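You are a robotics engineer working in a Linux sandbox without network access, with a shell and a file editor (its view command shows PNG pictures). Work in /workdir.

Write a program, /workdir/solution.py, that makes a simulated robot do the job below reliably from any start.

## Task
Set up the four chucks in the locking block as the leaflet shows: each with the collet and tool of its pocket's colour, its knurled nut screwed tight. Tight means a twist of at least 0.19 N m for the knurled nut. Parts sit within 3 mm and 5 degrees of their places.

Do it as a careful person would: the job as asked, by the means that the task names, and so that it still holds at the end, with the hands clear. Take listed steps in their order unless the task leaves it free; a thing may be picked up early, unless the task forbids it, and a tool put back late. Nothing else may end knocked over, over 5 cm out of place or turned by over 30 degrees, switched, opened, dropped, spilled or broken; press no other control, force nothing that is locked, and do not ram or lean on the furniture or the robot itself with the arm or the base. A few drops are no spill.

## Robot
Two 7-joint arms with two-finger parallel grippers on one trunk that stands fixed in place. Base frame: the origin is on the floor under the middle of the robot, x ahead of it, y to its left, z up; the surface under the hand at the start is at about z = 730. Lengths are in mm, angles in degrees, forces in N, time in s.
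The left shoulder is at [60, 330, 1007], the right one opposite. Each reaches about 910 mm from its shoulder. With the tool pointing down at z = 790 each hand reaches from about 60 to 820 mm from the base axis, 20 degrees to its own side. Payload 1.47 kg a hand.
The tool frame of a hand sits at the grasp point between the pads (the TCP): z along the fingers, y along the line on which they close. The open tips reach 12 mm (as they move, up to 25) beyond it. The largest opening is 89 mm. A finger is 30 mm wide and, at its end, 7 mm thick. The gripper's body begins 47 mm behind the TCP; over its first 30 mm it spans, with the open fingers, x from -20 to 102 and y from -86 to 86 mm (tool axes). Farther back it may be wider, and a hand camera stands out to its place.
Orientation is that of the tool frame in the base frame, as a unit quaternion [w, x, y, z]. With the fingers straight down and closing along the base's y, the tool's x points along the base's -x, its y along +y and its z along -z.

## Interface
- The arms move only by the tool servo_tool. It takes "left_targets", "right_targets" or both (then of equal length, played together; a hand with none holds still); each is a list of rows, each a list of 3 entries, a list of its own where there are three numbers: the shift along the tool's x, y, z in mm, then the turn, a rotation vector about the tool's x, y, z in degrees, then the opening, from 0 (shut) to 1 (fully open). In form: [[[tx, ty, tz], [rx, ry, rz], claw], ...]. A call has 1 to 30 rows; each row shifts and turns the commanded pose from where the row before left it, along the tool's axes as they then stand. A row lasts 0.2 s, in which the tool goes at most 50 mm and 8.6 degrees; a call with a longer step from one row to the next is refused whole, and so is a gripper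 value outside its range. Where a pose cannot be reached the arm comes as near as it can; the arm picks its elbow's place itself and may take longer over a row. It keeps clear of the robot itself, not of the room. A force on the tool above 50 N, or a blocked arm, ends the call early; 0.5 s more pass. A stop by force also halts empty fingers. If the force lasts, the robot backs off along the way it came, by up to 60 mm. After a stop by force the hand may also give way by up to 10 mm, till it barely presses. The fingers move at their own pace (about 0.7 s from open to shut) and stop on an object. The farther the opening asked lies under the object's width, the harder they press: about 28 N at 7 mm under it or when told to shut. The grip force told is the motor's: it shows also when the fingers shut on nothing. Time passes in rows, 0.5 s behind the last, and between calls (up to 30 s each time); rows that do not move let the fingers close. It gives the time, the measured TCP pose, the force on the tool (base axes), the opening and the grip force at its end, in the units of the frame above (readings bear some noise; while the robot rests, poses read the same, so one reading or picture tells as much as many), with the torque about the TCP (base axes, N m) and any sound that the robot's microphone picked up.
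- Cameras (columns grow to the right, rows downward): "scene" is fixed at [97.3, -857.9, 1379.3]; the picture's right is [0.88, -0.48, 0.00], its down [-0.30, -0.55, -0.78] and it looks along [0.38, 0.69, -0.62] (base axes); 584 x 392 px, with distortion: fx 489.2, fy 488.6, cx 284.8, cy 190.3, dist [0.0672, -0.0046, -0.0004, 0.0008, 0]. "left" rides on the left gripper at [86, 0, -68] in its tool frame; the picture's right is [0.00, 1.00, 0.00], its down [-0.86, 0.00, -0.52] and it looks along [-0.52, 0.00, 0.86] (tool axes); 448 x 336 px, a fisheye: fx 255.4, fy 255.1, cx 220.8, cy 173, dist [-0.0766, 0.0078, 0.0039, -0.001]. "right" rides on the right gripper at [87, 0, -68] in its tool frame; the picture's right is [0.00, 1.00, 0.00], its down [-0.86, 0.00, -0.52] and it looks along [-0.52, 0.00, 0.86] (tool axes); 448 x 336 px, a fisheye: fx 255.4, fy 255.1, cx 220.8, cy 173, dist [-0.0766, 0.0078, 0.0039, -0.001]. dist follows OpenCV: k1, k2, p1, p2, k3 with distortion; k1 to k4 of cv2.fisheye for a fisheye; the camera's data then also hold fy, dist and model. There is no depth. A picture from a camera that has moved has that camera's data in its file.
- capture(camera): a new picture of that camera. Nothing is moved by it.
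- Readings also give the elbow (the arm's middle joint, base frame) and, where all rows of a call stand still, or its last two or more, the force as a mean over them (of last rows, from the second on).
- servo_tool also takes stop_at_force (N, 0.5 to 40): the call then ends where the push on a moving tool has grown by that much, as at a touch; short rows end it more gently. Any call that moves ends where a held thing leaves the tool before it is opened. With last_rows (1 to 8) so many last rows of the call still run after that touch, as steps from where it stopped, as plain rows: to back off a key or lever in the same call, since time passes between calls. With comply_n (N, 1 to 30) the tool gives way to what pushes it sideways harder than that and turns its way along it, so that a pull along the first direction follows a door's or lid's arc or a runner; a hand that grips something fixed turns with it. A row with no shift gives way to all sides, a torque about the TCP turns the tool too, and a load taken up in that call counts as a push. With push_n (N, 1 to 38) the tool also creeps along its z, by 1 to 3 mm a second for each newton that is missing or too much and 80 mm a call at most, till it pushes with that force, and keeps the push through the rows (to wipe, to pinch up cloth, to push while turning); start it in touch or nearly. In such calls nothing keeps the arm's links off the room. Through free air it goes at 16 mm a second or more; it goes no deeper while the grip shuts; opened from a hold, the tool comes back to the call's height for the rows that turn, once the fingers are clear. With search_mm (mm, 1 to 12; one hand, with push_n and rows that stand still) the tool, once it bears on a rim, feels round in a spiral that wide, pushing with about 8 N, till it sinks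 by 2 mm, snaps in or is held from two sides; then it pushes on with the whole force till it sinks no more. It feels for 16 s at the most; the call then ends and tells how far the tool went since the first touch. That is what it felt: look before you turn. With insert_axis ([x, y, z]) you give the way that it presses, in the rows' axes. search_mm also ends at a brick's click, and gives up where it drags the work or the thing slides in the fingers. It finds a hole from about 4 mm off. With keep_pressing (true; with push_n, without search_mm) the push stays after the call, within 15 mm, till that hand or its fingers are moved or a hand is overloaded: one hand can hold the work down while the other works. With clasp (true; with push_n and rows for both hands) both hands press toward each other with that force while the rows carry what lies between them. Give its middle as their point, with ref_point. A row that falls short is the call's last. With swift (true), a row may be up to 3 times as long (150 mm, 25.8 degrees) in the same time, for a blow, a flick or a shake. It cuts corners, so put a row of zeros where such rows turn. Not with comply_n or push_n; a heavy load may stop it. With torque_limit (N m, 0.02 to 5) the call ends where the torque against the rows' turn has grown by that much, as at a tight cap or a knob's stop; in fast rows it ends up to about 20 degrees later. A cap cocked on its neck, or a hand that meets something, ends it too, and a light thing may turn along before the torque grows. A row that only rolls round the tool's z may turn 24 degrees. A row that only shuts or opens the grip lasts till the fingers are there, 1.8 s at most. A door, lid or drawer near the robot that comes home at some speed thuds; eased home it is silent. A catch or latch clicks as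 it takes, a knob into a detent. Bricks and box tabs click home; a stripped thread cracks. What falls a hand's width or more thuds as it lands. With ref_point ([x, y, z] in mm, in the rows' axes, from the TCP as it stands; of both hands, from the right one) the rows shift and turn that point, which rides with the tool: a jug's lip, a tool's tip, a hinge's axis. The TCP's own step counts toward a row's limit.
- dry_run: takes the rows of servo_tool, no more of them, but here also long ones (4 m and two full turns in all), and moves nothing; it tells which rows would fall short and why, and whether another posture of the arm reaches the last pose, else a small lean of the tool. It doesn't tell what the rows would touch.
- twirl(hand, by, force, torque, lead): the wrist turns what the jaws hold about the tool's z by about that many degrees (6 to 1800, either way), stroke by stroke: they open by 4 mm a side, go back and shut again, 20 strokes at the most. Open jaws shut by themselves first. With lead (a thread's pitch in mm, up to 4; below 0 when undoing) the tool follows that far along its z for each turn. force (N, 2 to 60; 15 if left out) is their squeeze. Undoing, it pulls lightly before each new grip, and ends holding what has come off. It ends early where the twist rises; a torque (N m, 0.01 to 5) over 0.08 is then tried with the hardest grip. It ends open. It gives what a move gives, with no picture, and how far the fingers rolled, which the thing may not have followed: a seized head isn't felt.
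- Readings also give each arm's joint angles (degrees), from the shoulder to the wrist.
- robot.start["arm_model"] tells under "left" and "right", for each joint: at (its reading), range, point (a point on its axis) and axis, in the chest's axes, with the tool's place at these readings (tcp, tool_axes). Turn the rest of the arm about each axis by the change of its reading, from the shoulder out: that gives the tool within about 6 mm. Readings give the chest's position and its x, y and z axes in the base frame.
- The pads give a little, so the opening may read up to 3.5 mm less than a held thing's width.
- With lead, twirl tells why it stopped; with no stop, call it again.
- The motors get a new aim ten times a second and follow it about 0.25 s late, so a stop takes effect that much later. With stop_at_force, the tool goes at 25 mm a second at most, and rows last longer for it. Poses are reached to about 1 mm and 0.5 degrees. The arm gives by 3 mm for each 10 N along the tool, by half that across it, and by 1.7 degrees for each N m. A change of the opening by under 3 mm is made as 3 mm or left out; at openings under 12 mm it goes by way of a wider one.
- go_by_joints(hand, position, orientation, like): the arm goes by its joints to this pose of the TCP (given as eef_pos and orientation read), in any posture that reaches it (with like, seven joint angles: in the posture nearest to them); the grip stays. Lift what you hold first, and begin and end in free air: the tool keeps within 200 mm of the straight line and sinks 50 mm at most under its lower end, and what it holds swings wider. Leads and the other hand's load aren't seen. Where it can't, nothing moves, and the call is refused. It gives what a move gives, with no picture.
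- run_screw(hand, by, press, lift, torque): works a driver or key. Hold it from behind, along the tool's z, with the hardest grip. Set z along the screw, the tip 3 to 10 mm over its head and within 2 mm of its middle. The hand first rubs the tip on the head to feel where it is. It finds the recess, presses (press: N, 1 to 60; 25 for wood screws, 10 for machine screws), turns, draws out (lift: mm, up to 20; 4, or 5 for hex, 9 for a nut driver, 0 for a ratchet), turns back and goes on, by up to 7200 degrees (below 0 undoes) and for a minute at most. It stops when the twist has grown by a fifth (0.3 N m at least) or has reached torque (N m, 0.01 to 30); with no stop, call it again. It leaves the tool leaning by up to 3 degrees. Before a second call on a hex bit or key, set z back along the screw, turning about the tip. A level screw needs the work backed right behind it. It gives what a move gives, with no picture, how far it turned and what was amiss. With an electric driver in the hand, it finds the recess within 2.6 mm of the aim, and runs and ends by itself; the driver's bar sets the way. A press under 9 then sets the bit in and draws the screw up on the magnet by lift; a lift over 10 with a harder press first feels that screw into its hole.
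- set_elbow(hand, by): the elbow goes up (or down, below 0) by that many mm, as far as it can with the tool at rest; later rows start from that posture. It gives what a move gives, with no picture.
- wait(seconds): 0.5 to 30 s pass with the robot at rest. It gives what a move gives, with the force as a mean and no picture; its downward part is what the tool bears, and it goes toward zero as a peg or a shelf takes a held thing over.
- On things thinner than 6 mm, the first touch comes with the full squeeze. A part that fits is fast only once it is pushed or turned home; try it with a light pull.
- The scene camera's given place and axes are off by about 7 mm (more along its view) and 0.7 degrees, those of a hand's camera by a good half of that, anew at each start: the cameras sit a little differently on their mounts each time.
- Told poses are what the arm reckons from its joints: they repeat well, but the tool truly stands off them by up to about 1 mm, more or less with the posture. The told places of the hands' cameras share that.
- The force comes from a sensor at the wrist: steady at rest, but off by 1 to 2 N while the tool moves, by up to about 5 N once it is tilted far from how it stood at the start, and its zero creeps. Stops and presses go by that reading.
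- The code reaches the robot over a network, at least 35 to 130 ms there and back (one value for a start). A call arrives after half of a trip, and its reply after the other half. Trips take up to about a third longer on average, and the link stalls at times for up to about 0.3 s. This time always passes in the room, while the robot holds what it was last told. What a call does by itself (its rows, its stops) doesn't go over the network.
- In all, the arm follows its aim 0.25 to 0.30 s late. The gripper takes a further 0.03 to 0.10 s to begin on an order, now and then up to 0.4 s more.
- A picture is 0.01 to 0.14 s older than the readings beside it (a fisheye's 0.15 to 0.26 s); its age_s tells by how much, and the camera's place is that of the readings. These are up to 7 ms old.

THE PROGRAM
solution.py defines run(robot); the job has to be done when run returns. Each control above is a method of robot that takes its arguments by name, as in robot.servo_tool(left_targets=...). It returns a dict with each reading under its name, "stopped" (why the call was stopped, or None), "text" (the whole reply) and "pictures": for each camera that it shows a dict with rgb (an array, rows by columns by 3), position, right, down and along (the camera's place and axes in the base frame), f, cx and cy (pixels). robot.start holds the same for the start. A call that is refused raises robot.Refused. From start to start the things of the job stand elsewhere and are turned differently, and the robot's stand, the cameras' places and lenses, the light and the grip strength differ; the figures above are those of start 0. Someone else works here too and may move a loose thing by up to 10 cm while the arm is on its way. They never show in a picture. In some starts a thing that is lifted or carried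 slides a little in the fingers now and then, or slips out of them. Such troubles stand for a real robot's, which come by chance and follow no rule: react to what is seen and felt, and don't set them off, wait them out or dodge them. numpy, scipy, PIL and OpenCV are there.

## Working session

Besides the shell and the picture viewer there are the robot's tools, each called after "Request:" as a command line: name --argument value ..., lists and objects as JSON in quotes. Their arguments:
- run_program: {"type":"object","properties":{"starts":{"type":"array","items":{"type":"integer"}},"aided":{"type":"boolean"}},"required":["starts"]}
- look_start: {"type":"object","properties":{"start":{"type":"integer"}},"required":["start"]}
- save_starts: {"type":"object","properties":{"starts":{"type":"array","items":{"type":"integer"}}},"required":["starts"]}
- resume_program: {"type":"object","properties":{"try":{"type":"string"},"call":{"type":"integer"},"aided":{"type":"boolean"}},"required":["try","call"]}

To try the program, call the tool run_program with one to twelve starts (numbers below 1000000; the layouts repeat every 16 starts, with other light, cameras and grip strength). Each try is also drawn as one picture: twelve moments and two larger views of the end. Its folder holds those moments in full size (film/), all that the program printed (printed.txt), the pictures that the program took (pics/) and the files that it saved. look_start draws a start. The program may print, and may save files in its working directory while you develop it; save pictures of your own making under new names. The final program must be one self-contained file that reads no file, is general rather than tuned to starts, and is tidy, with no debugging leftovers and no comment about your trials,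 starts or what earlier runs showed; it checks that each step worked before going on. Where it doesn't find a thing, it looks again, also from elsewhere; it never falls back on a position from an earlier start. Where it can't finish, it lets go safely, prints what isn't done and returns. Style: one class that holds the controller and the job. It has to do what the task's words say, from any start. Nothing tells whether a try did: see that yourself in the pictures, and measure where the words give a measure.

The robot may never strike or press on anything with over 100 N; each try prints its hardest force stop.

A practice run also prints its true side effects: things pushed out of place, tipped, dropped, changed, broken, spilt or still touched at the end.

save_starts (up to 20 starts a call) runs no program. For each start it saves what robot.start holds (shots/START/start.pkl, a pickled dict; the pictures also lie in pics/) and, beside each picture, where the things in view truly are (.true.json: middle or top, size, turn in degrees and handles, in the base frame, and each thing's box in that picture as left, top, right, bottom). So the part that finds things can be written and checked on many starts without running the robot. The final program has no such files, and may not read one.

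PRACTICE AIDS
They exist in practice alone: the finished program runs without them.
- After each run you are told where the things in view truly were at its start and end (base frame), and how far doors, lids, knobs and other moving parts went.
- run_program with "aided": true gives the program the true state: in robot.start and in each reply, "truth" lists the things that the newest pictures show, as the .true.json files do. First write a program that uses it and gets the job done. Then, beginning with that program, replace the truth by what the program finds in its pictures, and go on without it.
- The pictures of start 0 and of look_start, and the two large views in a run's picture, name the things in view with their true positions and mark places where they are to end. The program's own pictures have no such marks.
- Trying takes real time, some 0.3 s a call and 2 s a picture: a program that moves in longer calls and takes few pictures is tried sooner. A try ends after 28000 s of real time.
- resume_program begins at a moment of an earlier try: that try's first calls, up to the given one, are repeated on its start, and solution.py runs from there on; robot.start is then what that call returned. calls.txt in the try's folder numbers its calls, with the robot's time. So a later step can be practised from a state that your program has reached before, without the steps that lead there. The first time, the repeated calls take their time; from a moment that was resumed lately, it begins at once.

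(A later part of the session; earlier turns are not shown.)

View /workdir/dev/t.png

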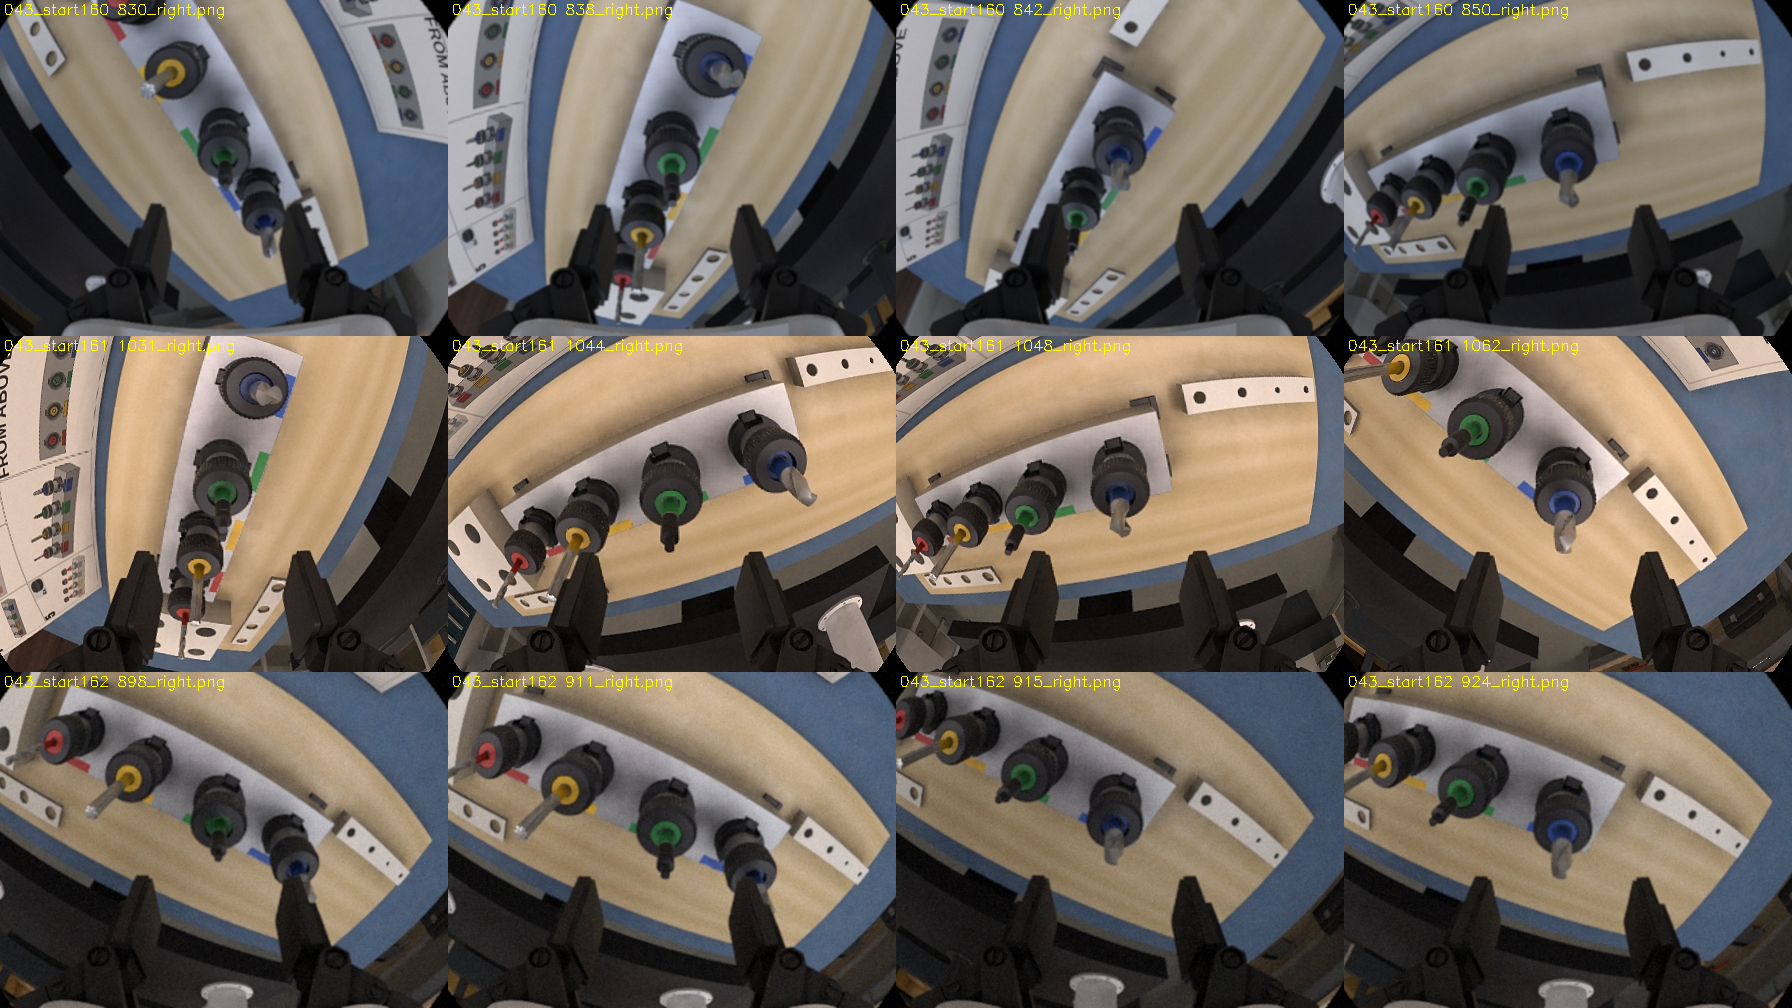

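Request:
run_program --starts '[164,165,166,167,168,169,170,171]' --aided false

```text
start 164: the program ran to its end; ended at 1437 s after 775 calls; force stops 0; side effects: none; picture: runs/044_start164/film.png
truly, at the start (base frame, mm): collet chuck middle [591.0, 85.0, 788.0], turned 148.0 degrees; red collet middle [377.0, 228.0, 759.0], turned 158.0 degrees; twist drill middle [529.0, -275.0, 788.0], turned -90.0 degrees; collet chuck middle [518.0, 429.0, 788.0], turned 146.0 degrees; yellow collet middle [404.0, 418.0, 759.0], turned -153.0 degrees; reamer middle [529.0, -325.0, 789.0], turned -90.0 degrees; collet chuck middle [587.0, 186.0, 788.0], turned 154.0 degrees; green collet middle [350.0, 73.0, 759.0], turned -87.0 degrees; edge finder middle [529.0, -225.0, 781.0], turned -90.0 degrees; collet chuck middle [664.0, 417.0, 752.0], turned 92.0 degrees; blue collet middle [302.0, 324.0, 759.0], turned -13.0 degrees; spot drill middle [529.0, -175.0, 783.0], turned -90.0 degrees; knurled nut middle [368.0, -100.0, 753.0], turned -112.0 degrees; knurled nut middle [439.0, -173.0, 753.0], turned -105.0 degrees; knurled nut middle [340.0, -11.0, 753.0], turned -29.0 degrees; knurled nut middle [595.0, -345.0, 753.0], turned 150.0 degrees
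truly, at the end (base frame, mm): collet chuck middle [489.0, -7.0, 794.0], turned 90.0 degrees; red collet middle [489.0, 143.0, 835.0], turned 145.0 degrees; twist drill middle [489.0, 143.0, 864.0], turned -60.0 degrees; collet chuck middle [489.0, 67.0, 794.0], turned 88.0 degrees; yellow collet middle [488.0, 68.0, 835.0], turned -113.0 degrees; reamer middle [488.0, 68.0, 865.0], turned -63.0 degrees; collet chuck middle [489.0, -83.0, 794.0], turned 91.0 degrees; green collet middle [489.0, -7.0, 835.0], turned -90.0 degrees; edge finder middle [489.0, -7.0, 857.0], turned -77.0 degrees; collet chuck middle [489.0, 142.0, 794.0], turned -88.0 degrees; blue collet middle [489.0, -82.0, 835.0], turned -45.0 degrees; spot drill middle [489.0, -82.0, 859.0], turned -75.0 degrees; knurled nut middle [489.0, -7.0, 841.0], turned -117.0 degrees; knurled nut middle [489.0, 142.0, 841.0], turned -149.0 degrees; knurled nut middle [489.0, -83.0, 841.0], turned -41.0 degrees; knurled nut middle [489.0, 67.0, 841.0], turned -169.0 degrees
All four chucks are set up and their nuts are tight.

start 165: the program ran to its end; ended at 1461 s after 804 calls; force stops 0; side effects: none; picture: runs/044_start165/film.png
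truly, at the start (base frame, mm): collet chuck middle [456.0, 295.0, 788.0], turned 177.0 degrees; red collet middle [641.0, 273.0, 759.0], turned 119.0 degrees; twist drill middle [679.0, -225.0, 788.0], turned -90.0 degrees; collet chuck middle [753.0, 436.0, 788.0], turned -159.0 degrees; yellow collet middle [450.0, 26.0, 759.0], turned 39.0 degrees; reamer middle [679.0, -275.0, 789.0], turned -90.0 degrees; collet chuck middle [497.0, 103.0, 788.0], turned 74.0 degrees; green collet middle [551.0, 99.0, 759.0], turned 90.0 degrees; edge finder middle [679.0, -175.0, 781.0], turned -90.0 degrees; collet chuck middle [433.0, 474.0, 776.0], turned 143.0 degrees; blue collet middle [751.0, 351.0, 759.0], turned -142.0 degrees; spot drill middle [679.0, -125.0, 783.0], turned -90.0 degrees; knurled nut middle [530.0, 37.0, 753.0], turned -105.0 degrees; knurled nut middle [746.0, 41.0, 753.0], turned -165.0 degrees; knurled nut middle [751.0, -183.0, 753.0], turned -159.0 degrees; knurled nut middle [595.0, -271.0, 753.0], turned -112.0 degrees
truly, at the end (base frame, mm): collet chuck middle [639.0, -33.0, 794.0], turned 92.0 degrees; red collet middle [638.0, 192.0, 835.0], turned 16.0 degrees; twist drill middle [638.0, 192.0, 864.0], turned -64.0 degrees; collet chuck middle [639.0, 117.0, 794.0], turned -89.0 degrees; yellow collet middle [638.0, 117.0, 835.0], turned 39.0 degrees; reamer middle [639.0, 117.0, 865.0], turned -60.0 degrees; collet chuck middle [639.0, 192.0, 794.0], turned 88.0 degrees; green collet middle [639.0, 42.0, 835.0], turned 129.0 degrees; edge finder middle [639.0, 42.0, 857.0], turned -74.0 degrees; collet chuck middle [639.0, 42.0, 794.0], turned 92.0 degrees; blue collet middle [639.0, -33.0, 835.0], turned -178.0 degrees; spot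 drill middle [639.0, -33.0, 859.0], turned -75.0 degrees; knurled nut middle [639.0, 192.0, 841.0], turned -62.0 degrees; knurled nut middle [639.0, 117.0, 841.0], turned -165.0 degrees; knurled nut middle [639.0, 42.0, 841.0], turned -146.0 degrees; knurled nut middle [639.0, -33.0, 841.0], turned -107.0 degrees
All four chucks are set up and their nuts are tight.

start 166: the program ran to its end; ended at 1685 s after 949 calls; force stops 0; side effects: none; picture: runs/044_start166/film.png
truly, at the start (base frame, mm): collet chuck middle [646.0, 268.0, 788.0], turned 161.0 degrees; red collet middle [358.0, 173.0, 759.0], turned -151.0 degrees; twist drill middle [579.0, -425.0, 788.0], turned -90.0 degrees; collet chuck middle [659.0, 175.0, 788.0], turned -117.0 degrees; yellow collet middle [464.0, -9.0, 759.0], turned 57.0 degrees; reamer middle [579.0, -475.0, 789.0], turned -90.0 degrees; collet chuck middle [643.0, -78.0, 788.0], turned -28.0 degrees; green collet middle [417.0, 265.0, 759.0], turned -12.0 degrees; edge finder middle [579.0, -375.0, 781.0], turned -90.0 degrees; collet chuck middle [621.0, 68.0, 788.0], turned -177.0 degrees; blue collet middle [360.0, -118.0, 759.0], turned -179.0 degrees; spot drill middle [579.0, -325.0, 783.0], turned -90.0 degrees; knurled nut middle [414.0, -312.0, 753.0], turned 131.0 degrees; knurled nut middle [677.0, -464.0, 750.0], turned -130.0 degrees; knurled nut middle [342.0, -515.0, 748.0], turned -151.0 degrees; knurled nut middle [522.0, -496.0, 753.0], turned -158.0 degrees
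truly, at the end (base frame, mm): collet chuck middle [539.0, -158.0, 794.0], turned 90.0 degrees; red collet middle [539.0, -9.0, 835.0], turned -151.0 degrees; twist drill middle [539.0, -9.0, 864.0], turned -62.0 degrees; collet chuck middle [539.0, -8.0, 794.0], turned -88.0 degrees; yellow collet middle [540.0, -83.0, 835.0], turned 42.0 degrees; reamer middle [540.0, -83.0, 865.0], turned -62.0 degrees; collet chuck middle [539.0, -233.0, 794.0], turned -90.0 degrees; green collet middle [539.0, -159.0, 835.0], turned -48.0 degrees; edge finder middle [539.0, -159.0, 857.0], turned -78.0 degrees; collet chuck middle [539.0, -83.0, 794.0], turned -90.0 degrees; blue collet middle [539.0, -234.0, 835.0], turned 176.0 degrees; spot drill middle [539.0, -234.0, 859.0], turned -79.0 degrees; knurled nut middle [539.0, -233.0, 841.0], turned 133.0 degrees; knurled nut middle [539.0, -83.0, 841.0], turned -106.0 degrees; knurled nut middle [539.0, -8.0, 841.0], turned 13.0 degrees; knurled nut middle [539.0, -158.0, 841.0], turned -131.0 degrees
Trouble: the green collet is no longer where it was
All four chucks are set up and their nuts are tight.

start 167: the program ran to its end; ended at 1604 s after 843 calls; force stops 0; side effects: none; picture: runs/044_start167/film.png
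truly, at the start (base frame, mm): collet chuck middle [742.0, 327.0, 788.0], turned 10.0 degrees; red collet middle [428.0, 370.0, 741.0], turned 144.0 degrees; twist drill middle [679.0, -275.0, 788.0], turned -90.0 degrees; collet chuck middle [706.0, 426.0, 788.0], turned -142.0 degrees; yellow collet middle [531.0, 254.0, 759.0], turned 28.0 degrees; reamer middle [679.0, -325.0, 789.0], turned -90.0 degrees; collet chuck middle [589.0, 275.0, 791.0], turned -90.0 degrees; green collet middle [544.0, 440.0, 747.0], turned 115.0 degrees; edge finder middle [679.0, -225.0, 781.0], turned -90.0 degrees; collet chuck middle [747.0, 35.0, 788.0], turned -118.0 degrees; blue collet middle [556.0, -20.0, 759.0], turned 145.0 degrees; spot drill middle [679.0, -175.0, 783.0], turned -90.0 degrees; knurled nut middle [451.0, 32.0, 753.0], turned 55.0 degrees; knurled nut middle [492.0, -94.0, 753.0], turned 45.0 degrees; knurled nut middle [759.0, -310.0, 753.0], turned 161.0 degrees; knurled nut middle [579.0, -256.0, 753.0], turned -26.0 degrees
truly, at the end (base frame, mm): collet chuck middle [639.0, 142.0, 794.0], turned 91.0 degrees; red collet middle [639.0, 142.0, 835.0], turned 12.0 degrees; twist drill middle [639.0, 142.0, 864.0], turned -60.0 degrees; collet chuck middle [639.0, 67.0, 794.0], turned -89.0 degrees; yellow collet middle [639.0, 67.0, 835.0], turned 8.0 degrees; reamer middle [639.0, 67.0, 865.0], turned -59.0 degrees; collet chuck middle [639.0, -83.0, 794.0], turned -88.0 degrees; green collet middle [639.0, -8.0, 835.0], turned 81.0 degrees; edge finder middle [639.0, -8.0, 857.0], turned -79.0 degrees; collet chuck middle [639.0, -8.0, 794.0], turned -91.0 degrees; blue collet middle [639.0, -83.0, 835.0], turned 40.0 degrees; spot drill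 middle [639.0, -83.0, 859.0], turned -90.0 degrees; knurled nut middle [639.0, 67.0, 841.0], turned 53.0 degrees; knurled nut middle [639.0, -8.0, 841.0], turned 42.0 degrees; knurled nut middle [639.0, 142.0, 841.0], turned -154.0 degrees; knurled nut middle [639.0, -83.0, 841.0], turned -29.0 degrees
Trouble: the nut is no longer where it was
All four chucks are set up and their nuts are tight.

start 168: the program ran to its end; ended at 1489 s after 792 calls; force stops 0; side effects: none; picture: runs/044_start168/film.png
truly, at the start (base frame, mm): collet chuck middle [469.0, 376.0, 788.0], turned 78.0 degrees; red collet middle [602.0, 90.0, 759.0], turned 72.0 degrees; twist drill middle [529.0, -325.0, 788.0], turned -90.0 degrees; collet chuck middle [414.0, 144.0, 763.0], turned 150.0 degrees; yellow collet middle [562.0, -32.0, 759.0], turned 25.0 degrees; reamer middle [529.0, -375.0, 789.0], turned -90.0 degrees; collet chuck middle [404.0, 28.0, 788.0], turned -107.0 degrees; green collet middle [371.0, 348.0, 759.0], turned -169.0 degrees; edge finder middle [529.0, -275.0, 781.0], turned -90.0 degrees; collet chuck middle [667.0, 467.0, 751.0], turned 120.0 degrees; blue collet middle [387.0, 255.0, 759.0], turned 153.0 degrees; spot drill middle [529.0, -225.0, 783.0], turned -90.0 degrees; knurled nut middle [337.0, -127.0, 753.0], turned 11.0 degrees; knurled nut middle [345.0, -238.0, 753.0], turned 63.0 degrees; knurled nut middle [467.0, -259.0, 753.0], turned 115.0 degrees; knurled nut middle [338.0, -407.0, 753.0], turned -162.0 degrees
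truly, at the end (base frame, mm): collet chuck middle [489.0, 17.0, 794.0], turned 91.0 degrees; red collet middle [489.0, 92.0, 835.0], turned 72.0 degrees; twist drill middle [489.0, 92.0, 864.0], turned -47.0 degrees; collet chuck middle [489.0, 92.0, 794.0], turned 90.0 degrees; yellow collet middle [488.0, 18.0, 835.0], turned 54.0 degrees; reamer middle [488.0, 17.0, 865.0], turned -61.0 degrees; collet chuck middle [489.0, -58.0, 794.0], turned -88.0 degrees; green collet middle [489.0, -58.0, 835.0], turned 175.0 degrees; edge finder middle [490.0, -58.0, 857.0], turned -76.0 degrees; collet chuck middle [489.0, -133.0, 794.0], turned 88.0 degrees; blue collet middle [489.0, -132.0, 835.0], turned 112.0 degrees; spot drill middle [489.0, -132.0, 859.0], turned -93.0 degrees; knurled nut middle [489.0, -58.0, 841.0], turned 11.0 degrees; knurled nut middle [489.0, -133.0, 841.0], turned 61.0 degrees; knurled nut middle [489.0, 92.0, 841.0], turned 150.0 degrees; knurled nut middle [489.0, 17.0, 841.0], turned -90.0 degrees
All four chucks are set up and their nuts are tight.

start 169: the program ran to its end; ended at 1814 s after 943 calls; force stops 0; side effects: none; picture: runs/044_start169/film.png
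truly, at the start (base frame, mm): collet chuck middle [516.0, 24.0, 788.0], turned -41.0 degrees; red collet middle [458.0, -45.0, 759.0], turned 119.0 degrees; twist drill middle [679.0, -375.0, 788.0], turned -90.0 degrees; collet chuck middle [759.0, 260.0, 788.0], turned -45.0 degrees; yellow collet middle [691.0, 345.0, 747.0], turned -152.0 degrees; reamer middle [679.0, -425.0, 789.0], turned -90.0 degrees; collet chuck middle [549.0, 319.0, 788.0], turned -117.0 degrees; green collet middle [434.0, 151.0, 747.0], turned -25.0 degrees; edge finder middle [679.0, -325.0, 781.0], turned -90.0 degrees; collet chuck middle [719.0, 47.0, 788.0], turned -94.0 degrees; blue collet middle [528.0, 184.0, 759.0], turned -50.0 degrees; spot drill middle [679.0, -275.0, 783.0], turned -90.0 degrees; knurled nut middle [543.0, -107.0, 753.0], turned 143.0 degrees; knurled nut middle [506.0, -412.0, 753.0], turned -150.0 degrees; knurled nut middle [596.0, -478.0, 750.0], turned -25.0 degrees; knurled nut middle [454.0, -243.0, 753.0], turned 150.0 degrees
truly, at the end (base frame, mm): collet chuck middle [639.0, -183.0, 794.0], turned -89.0 degrees; red collet middle [639.0, 42.0, 835.0], turned 128.0 degrees; twist drill middle [639.0, 42.0, 864.0], turned -61.0 degrees; collet chuck middle [639.0, -108.0, 794.0], turned -88.0 degrees; yellow collet middle [639.0, -32.0, 835.0], turned 178.0 degrees; reamer middle [639.0, -33.0, 865.0], turned -76.0 degrees; collet chuck middle [639.0, 42.0, 794.0], turned -90.0 degrees; green collet middle [640.0, -108.0, 835.0], turned -36.0 degrees; edge finder middle [640.0, -108.0, 857.0], turned -74.0 degrees; collet chuck middle [639.0, -33.0, 794.0], turned -89.0 degrees; blue collet middle [639.0, -183.0, 835.0], turned 157.0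 degrees; spot drill middle [639.0, -183.0, 859.0], turned -90.0 degrees; knurled nut middle [639.0, -108.0, 841.0], turned 83.0 degrees; knurled nut middle [639.0, -183.0, 841.0], turned -128.0 degrees; knurled nut middle [639.0, -33.0, 841.0], turned 95.0 degrees; knurled nut middle [639.0, 42.0, 841.0], turned 165.0 degrees
Trouble: a move ended early: stopped in row 4 (right hand): the held thing left the tool; the commanded pose is now the measured one
All four chucks are set up and their nuts are tight.

start 170: the program ran to its end; ended at 1451 s after 809 calls; force stops 0; side effects: none; picture: runs/044_start170/film.png
truly, at the start (base frame, mm): collet chuck middle [424.0, 15.0, 788.0], turned -70.0 degrees; red collet middle [533.0, 270.0, 759.0], turned -103.0 degrees; twist drill middle [579.0, -425.0, 788.0], turned -90.0 degrees; collet chuck middle [628.0, 292.0, 776.0], turned -11.0 degrees; yellow collet middle [460.0, -103.0, 759.0], turned 94.0 degrees; reamer middle [579.0, -475.0, 789.0], turned -90.0 degrees; collet chuck middle [645.0, 22.0, 788.0], turned -141.0 degrees; green collet middle [370.0, 271.0, 759.0], turned 100.0 degrees; edge finder middle [579.0, -375.0, 781.0], turned -90.0 degrees; collet chuck middle [657.0, 202.0, 788.0], turned 144.0 degrees; blue collet middle [649.0, -71.0, 759.0], turned 119.0 degrees; spot drill middle [579.0, -325.0, 783.0], turned -90.0 degrees; knurled nut middle [444.0, -514.0, 753.0], turned -147.0 degrees; knurled nut middle [378.0, -127.0, 753.0], turned 119.0 degrees; knurled nut middle [666.0, -387.0, 753.0], turned -116.0 degrees; knurled nut middle [384.0, -331.0, 753.0], turned -162.0 degrees
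truly, at the end (base frame, mm): collet chuck middle [539.0, -8.0, 794.0], turned -92.0 degrees; red collet middle [538.0, -7.0, 835.0], turned -70.0 degrees; twist drill middle [538.0, -7.0, 864.0], turned -64.0 degrees; collet chuck middle [539.0, -83.0, 794.0], turned -92.0 degrees; yellow collet middle [538.0, -82.0, 835.0], turned 57.0 degrees; reamer middle [538.0, -82.0, 865.0], turned -62.0 degrees; collet chuck middle [539.0, -233.0, 794.0], turned -88.0 degrees; green collet middle [539.0, -157.0, 835.0], turned 67.0 degrees; edge finder middle [539.0, -157.0, 857.0], turned -74.0 degrees; collet chuck middle [539.0, -158.0, 794.0], turned 91.0 degrees; blue collet middle [539.0, -233.0, 835.0], turned 127.0 degrees; spot drill middle [539.0, -232.0, 859.0], turned -90.0 degrees; knurled nut middle [539.0, -83.0, 841.0], turned -120.0 degrees; knurled nut middle [539.0, -158.0, 841.0], turned 119.0 degrees; knurled nut middle [539.0, -8.0, 841.0], turned -89.0 degrees; knurled nut middle [539.0, -233.0, 841.0], turned -162.0 degrees
All four chucks are set up and their nuts are tight.

start 171: the program ran to its end; ended at 1482 s after 781 calls; force stops 0; side effects: none; picture: runs/044_start171/film.png
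truly, at the start (base frame, mm): collet chuck middle [439.0, 410.0, 791.0], turned -90.0 degrees; red collet middle [306.0, 93.0, 759.0], turned -174.0 degrees; twist drill middle [529.0, -225.0, 788.0], turned -90.0 degrees; collet chuck middle [479.0, 500.0, 754.0], turned -169.0 degrees; yellow collet middle [279.0, 210.0, 741.0], turned 73.0 degrees; reamer middle [529.0, -275.0, 789.0], turned -90.0 degrees; collet chuck middle [450.0, 490.0, 776.0], turned -76.0 degrees; green collet middle [381.0, 189.0, 759.0], turned 55.0 degrees; edge finder middle [529.0, -175.0, 781.0], turned -90.0 degrees; collet chuck middle [608.0, 361.0, 788.0], turned 67.0 degrees; blue collet middle [379.0, 72.0, 759.0], turned -109.0 degrees; spot drill middle [529.0, -125.0, 783.0], turned -90.0 degrees; knurled nut middle [602.0, -116.0, 753.0], turned 173.0 degrees; knurled nut middle [459.0, -182.0, 753.0], turned -49.0 degrees; knurled nut middle [352.0, -138.0, 753.0], turned -21.0 degrees; knurled nut middle [287.0, -287.0, 748.0], turned -167.0 degrees
truly, at the end (base frame, mm): collet chuck middle [489.0, 42.0, 794.0], turned -90.0 degrees; red collet middle [489.0, 192.0, 835.0], turned -158.0 degrees; twist drill middle [489.0, 192.0, 864.0], turned -59.0 degrees; collet chuck middle [488.0, -33.0, 794.0], turned 92.0 degrees; yellow collet middle [489.0, 117.0, 835.0], turned -41.0 degrees; reamer middle [489.0, 117.0, 865.0], turned -59.0 degrees; collet chuck middle [489.0, 192.0, 794.0], turned -88.0 degrees; green collet middle [488.0, 42.0, 835.0], turned 69.0 degrees; edge finder middle [489.0, 42.0, 857.0], turned -76.0 degrees; collet chuck middle [489.0, 117.0, 794.0], turned 92.0 degrees; blue collet middle [488.0, -33.0, 835.0], turned -110.0 degrees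; spot drill middle [489.0, -33.0, 859.0], turned -90.0 degrees; knurled nut middle [489.0, 192.0, 841.0], turned 174.0 degrees; knurled nut middle [489.0, 42.0, 841.0], turned -48.0 degrees; knurled nut middle [488.0, -33.0, 841.0], turned -21.0 degrees; knurled nut middle [489.0, 117.0, 841.0], turned 165.0 degrees
All four chucks are set up and their nuts are tight.
```

```bash
cd /workdir && md5sum solution.py src_v5/solution_clean.py && python3 -m py_compile solution.py && echo compiled && wc -l solution.py && grep -nE "open\(|pickle|truth|imwrite|\.save\(|np\.load" solution.py; grep -nE "^class |^def " solution.py
```

```text
a5079bbbd3bfa9515f6607bdcd0f22f5  solution.py
a5079bbbd3bfa9515f6607bdcd0f22f5  src_v5/solution_clean.py
compiled
2170 solution.py
118:def unit(v):
123:def pose(position=(0, 0, 0), turn=(0, 0, 0)):
131:def turned(axis, angle):
135:def pose_along(position, z_axis, x_hint=(1.0, 0.01, 0.02)):
143:def inverse(frame):
147:def carried(frame, points):
154:def turn_between(a, b):
159:def angle_between(u, v):
163:def grid(*axes):
167:def box_skin(low, high, spacing):
173:def circle(centre, radius, count):
180:def line(start, end, count):
187:def cast_on_part(model, origins, rays, slots=True):
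215:def cast_on_box(box, origin, rays):
226:def length_of(model):
230:def width_of(model, low=-np.inf, high=np.inf):
236:def top_of(part):
241:def skin_of(model, spacing=2.0):
249:def finger_tip(width):
254:def finger_boxes(width):
266:def project(view, points):
278:def lens_rays(lens, shape):
289:def sample(image, pixels, border=0):
297:def hull_mask(view, clouds):
305:def matched_edges(view, contour, reach):
320:def edge_misses(view, points, edges, normals):
324:def fixture_contour():
338:def contour_votes(view, frames):
346:def fixture_backdrop(view, leaflet):
377:def sprite(view, part):
385:def tints(rgb, wood):
391:def make_view(hand, picture, width):
402:def clear_pixels(view, tool, margin):
412:def likeness(view, wood):
422:def stage(view, parts):
439:def pixels_in_sight(view, points):
448:def aspects(model, count=200):
467:def weigh(model, patches, axes, views, count=200):
485:def best_views(views, point, count):
496:def map_cells(points):
503:def fixture_map():
516:def table_map():
522:def height_over_fixtures(points):
527:def merit(model, patches, axes, views, count=200):
536:def climb(model, patch, axis, views, shift, lean, rounds=10):
548:def new_part(model, patch, axis):
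553:def patch_of(part):
557:def support(part, views):
563:def directions(count=90):
569:def fit_at(model, seed, views):
580:def seeds(materials, views):
603:def rims_of(model, slots):
616:def contour_of(part, view):
637:def moved(part, frame):
641:def polish(part, views, slack, axes=None, reaches=(4, 3, 2, 1.5)):
677:def slot_scores(part, view, angles):
700:def with_slots(part, views, trust=0.0):
710:def set_down(part, axis):
717:def laid_down(part):
724:def twins(part):
729:def end_marks(tool, views):
750:def settle(part, views, seats, hops=0):
789:def edge_maps(view):
797:def slides(part, pivot, view, count=10):
817:def fit_in_hand(part, pivot, view):
839:def part_gap(a, b):
846:def core_of(model):
853:def coincide(a, b):
863:def is_buried(part):
869:def is_standing(part):
875:def raised(frame, by):
879:def terrain(leaflet, parts, allowance=0):
892:def room_over(height, frames, points):
899:def finger_points(width):
905:def body_points():
909:def hand_room(ground, frames, widths):
915:def letting_go(ground, width, seat, places, slack=0.0):
921:def spare_seat(frame, drop=0.0, cost=0.0):
925:def turns_about_z(first=0.0):
929:def turn_angles(frames, frame):
935:def grips(model):
956:def arm_chain(model, joints):
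970:def arm_postures(model, side, goals, joints=None, rounds=30):
994:def strain(joints):
1002:def grasp_costs(ground, grasps, width):
1013:def grasp_turns(part):
1018:def ways_out(ground, part):
1038:def rolling_strokes(ground, part, course):
1059:def pushing_strokes(ground, part, course):
1075:def narrowest(width):
1080:def squared(hold):
1088:def name_of(part):
1093:class ChuckSetter:
2169:def run(robot):
```

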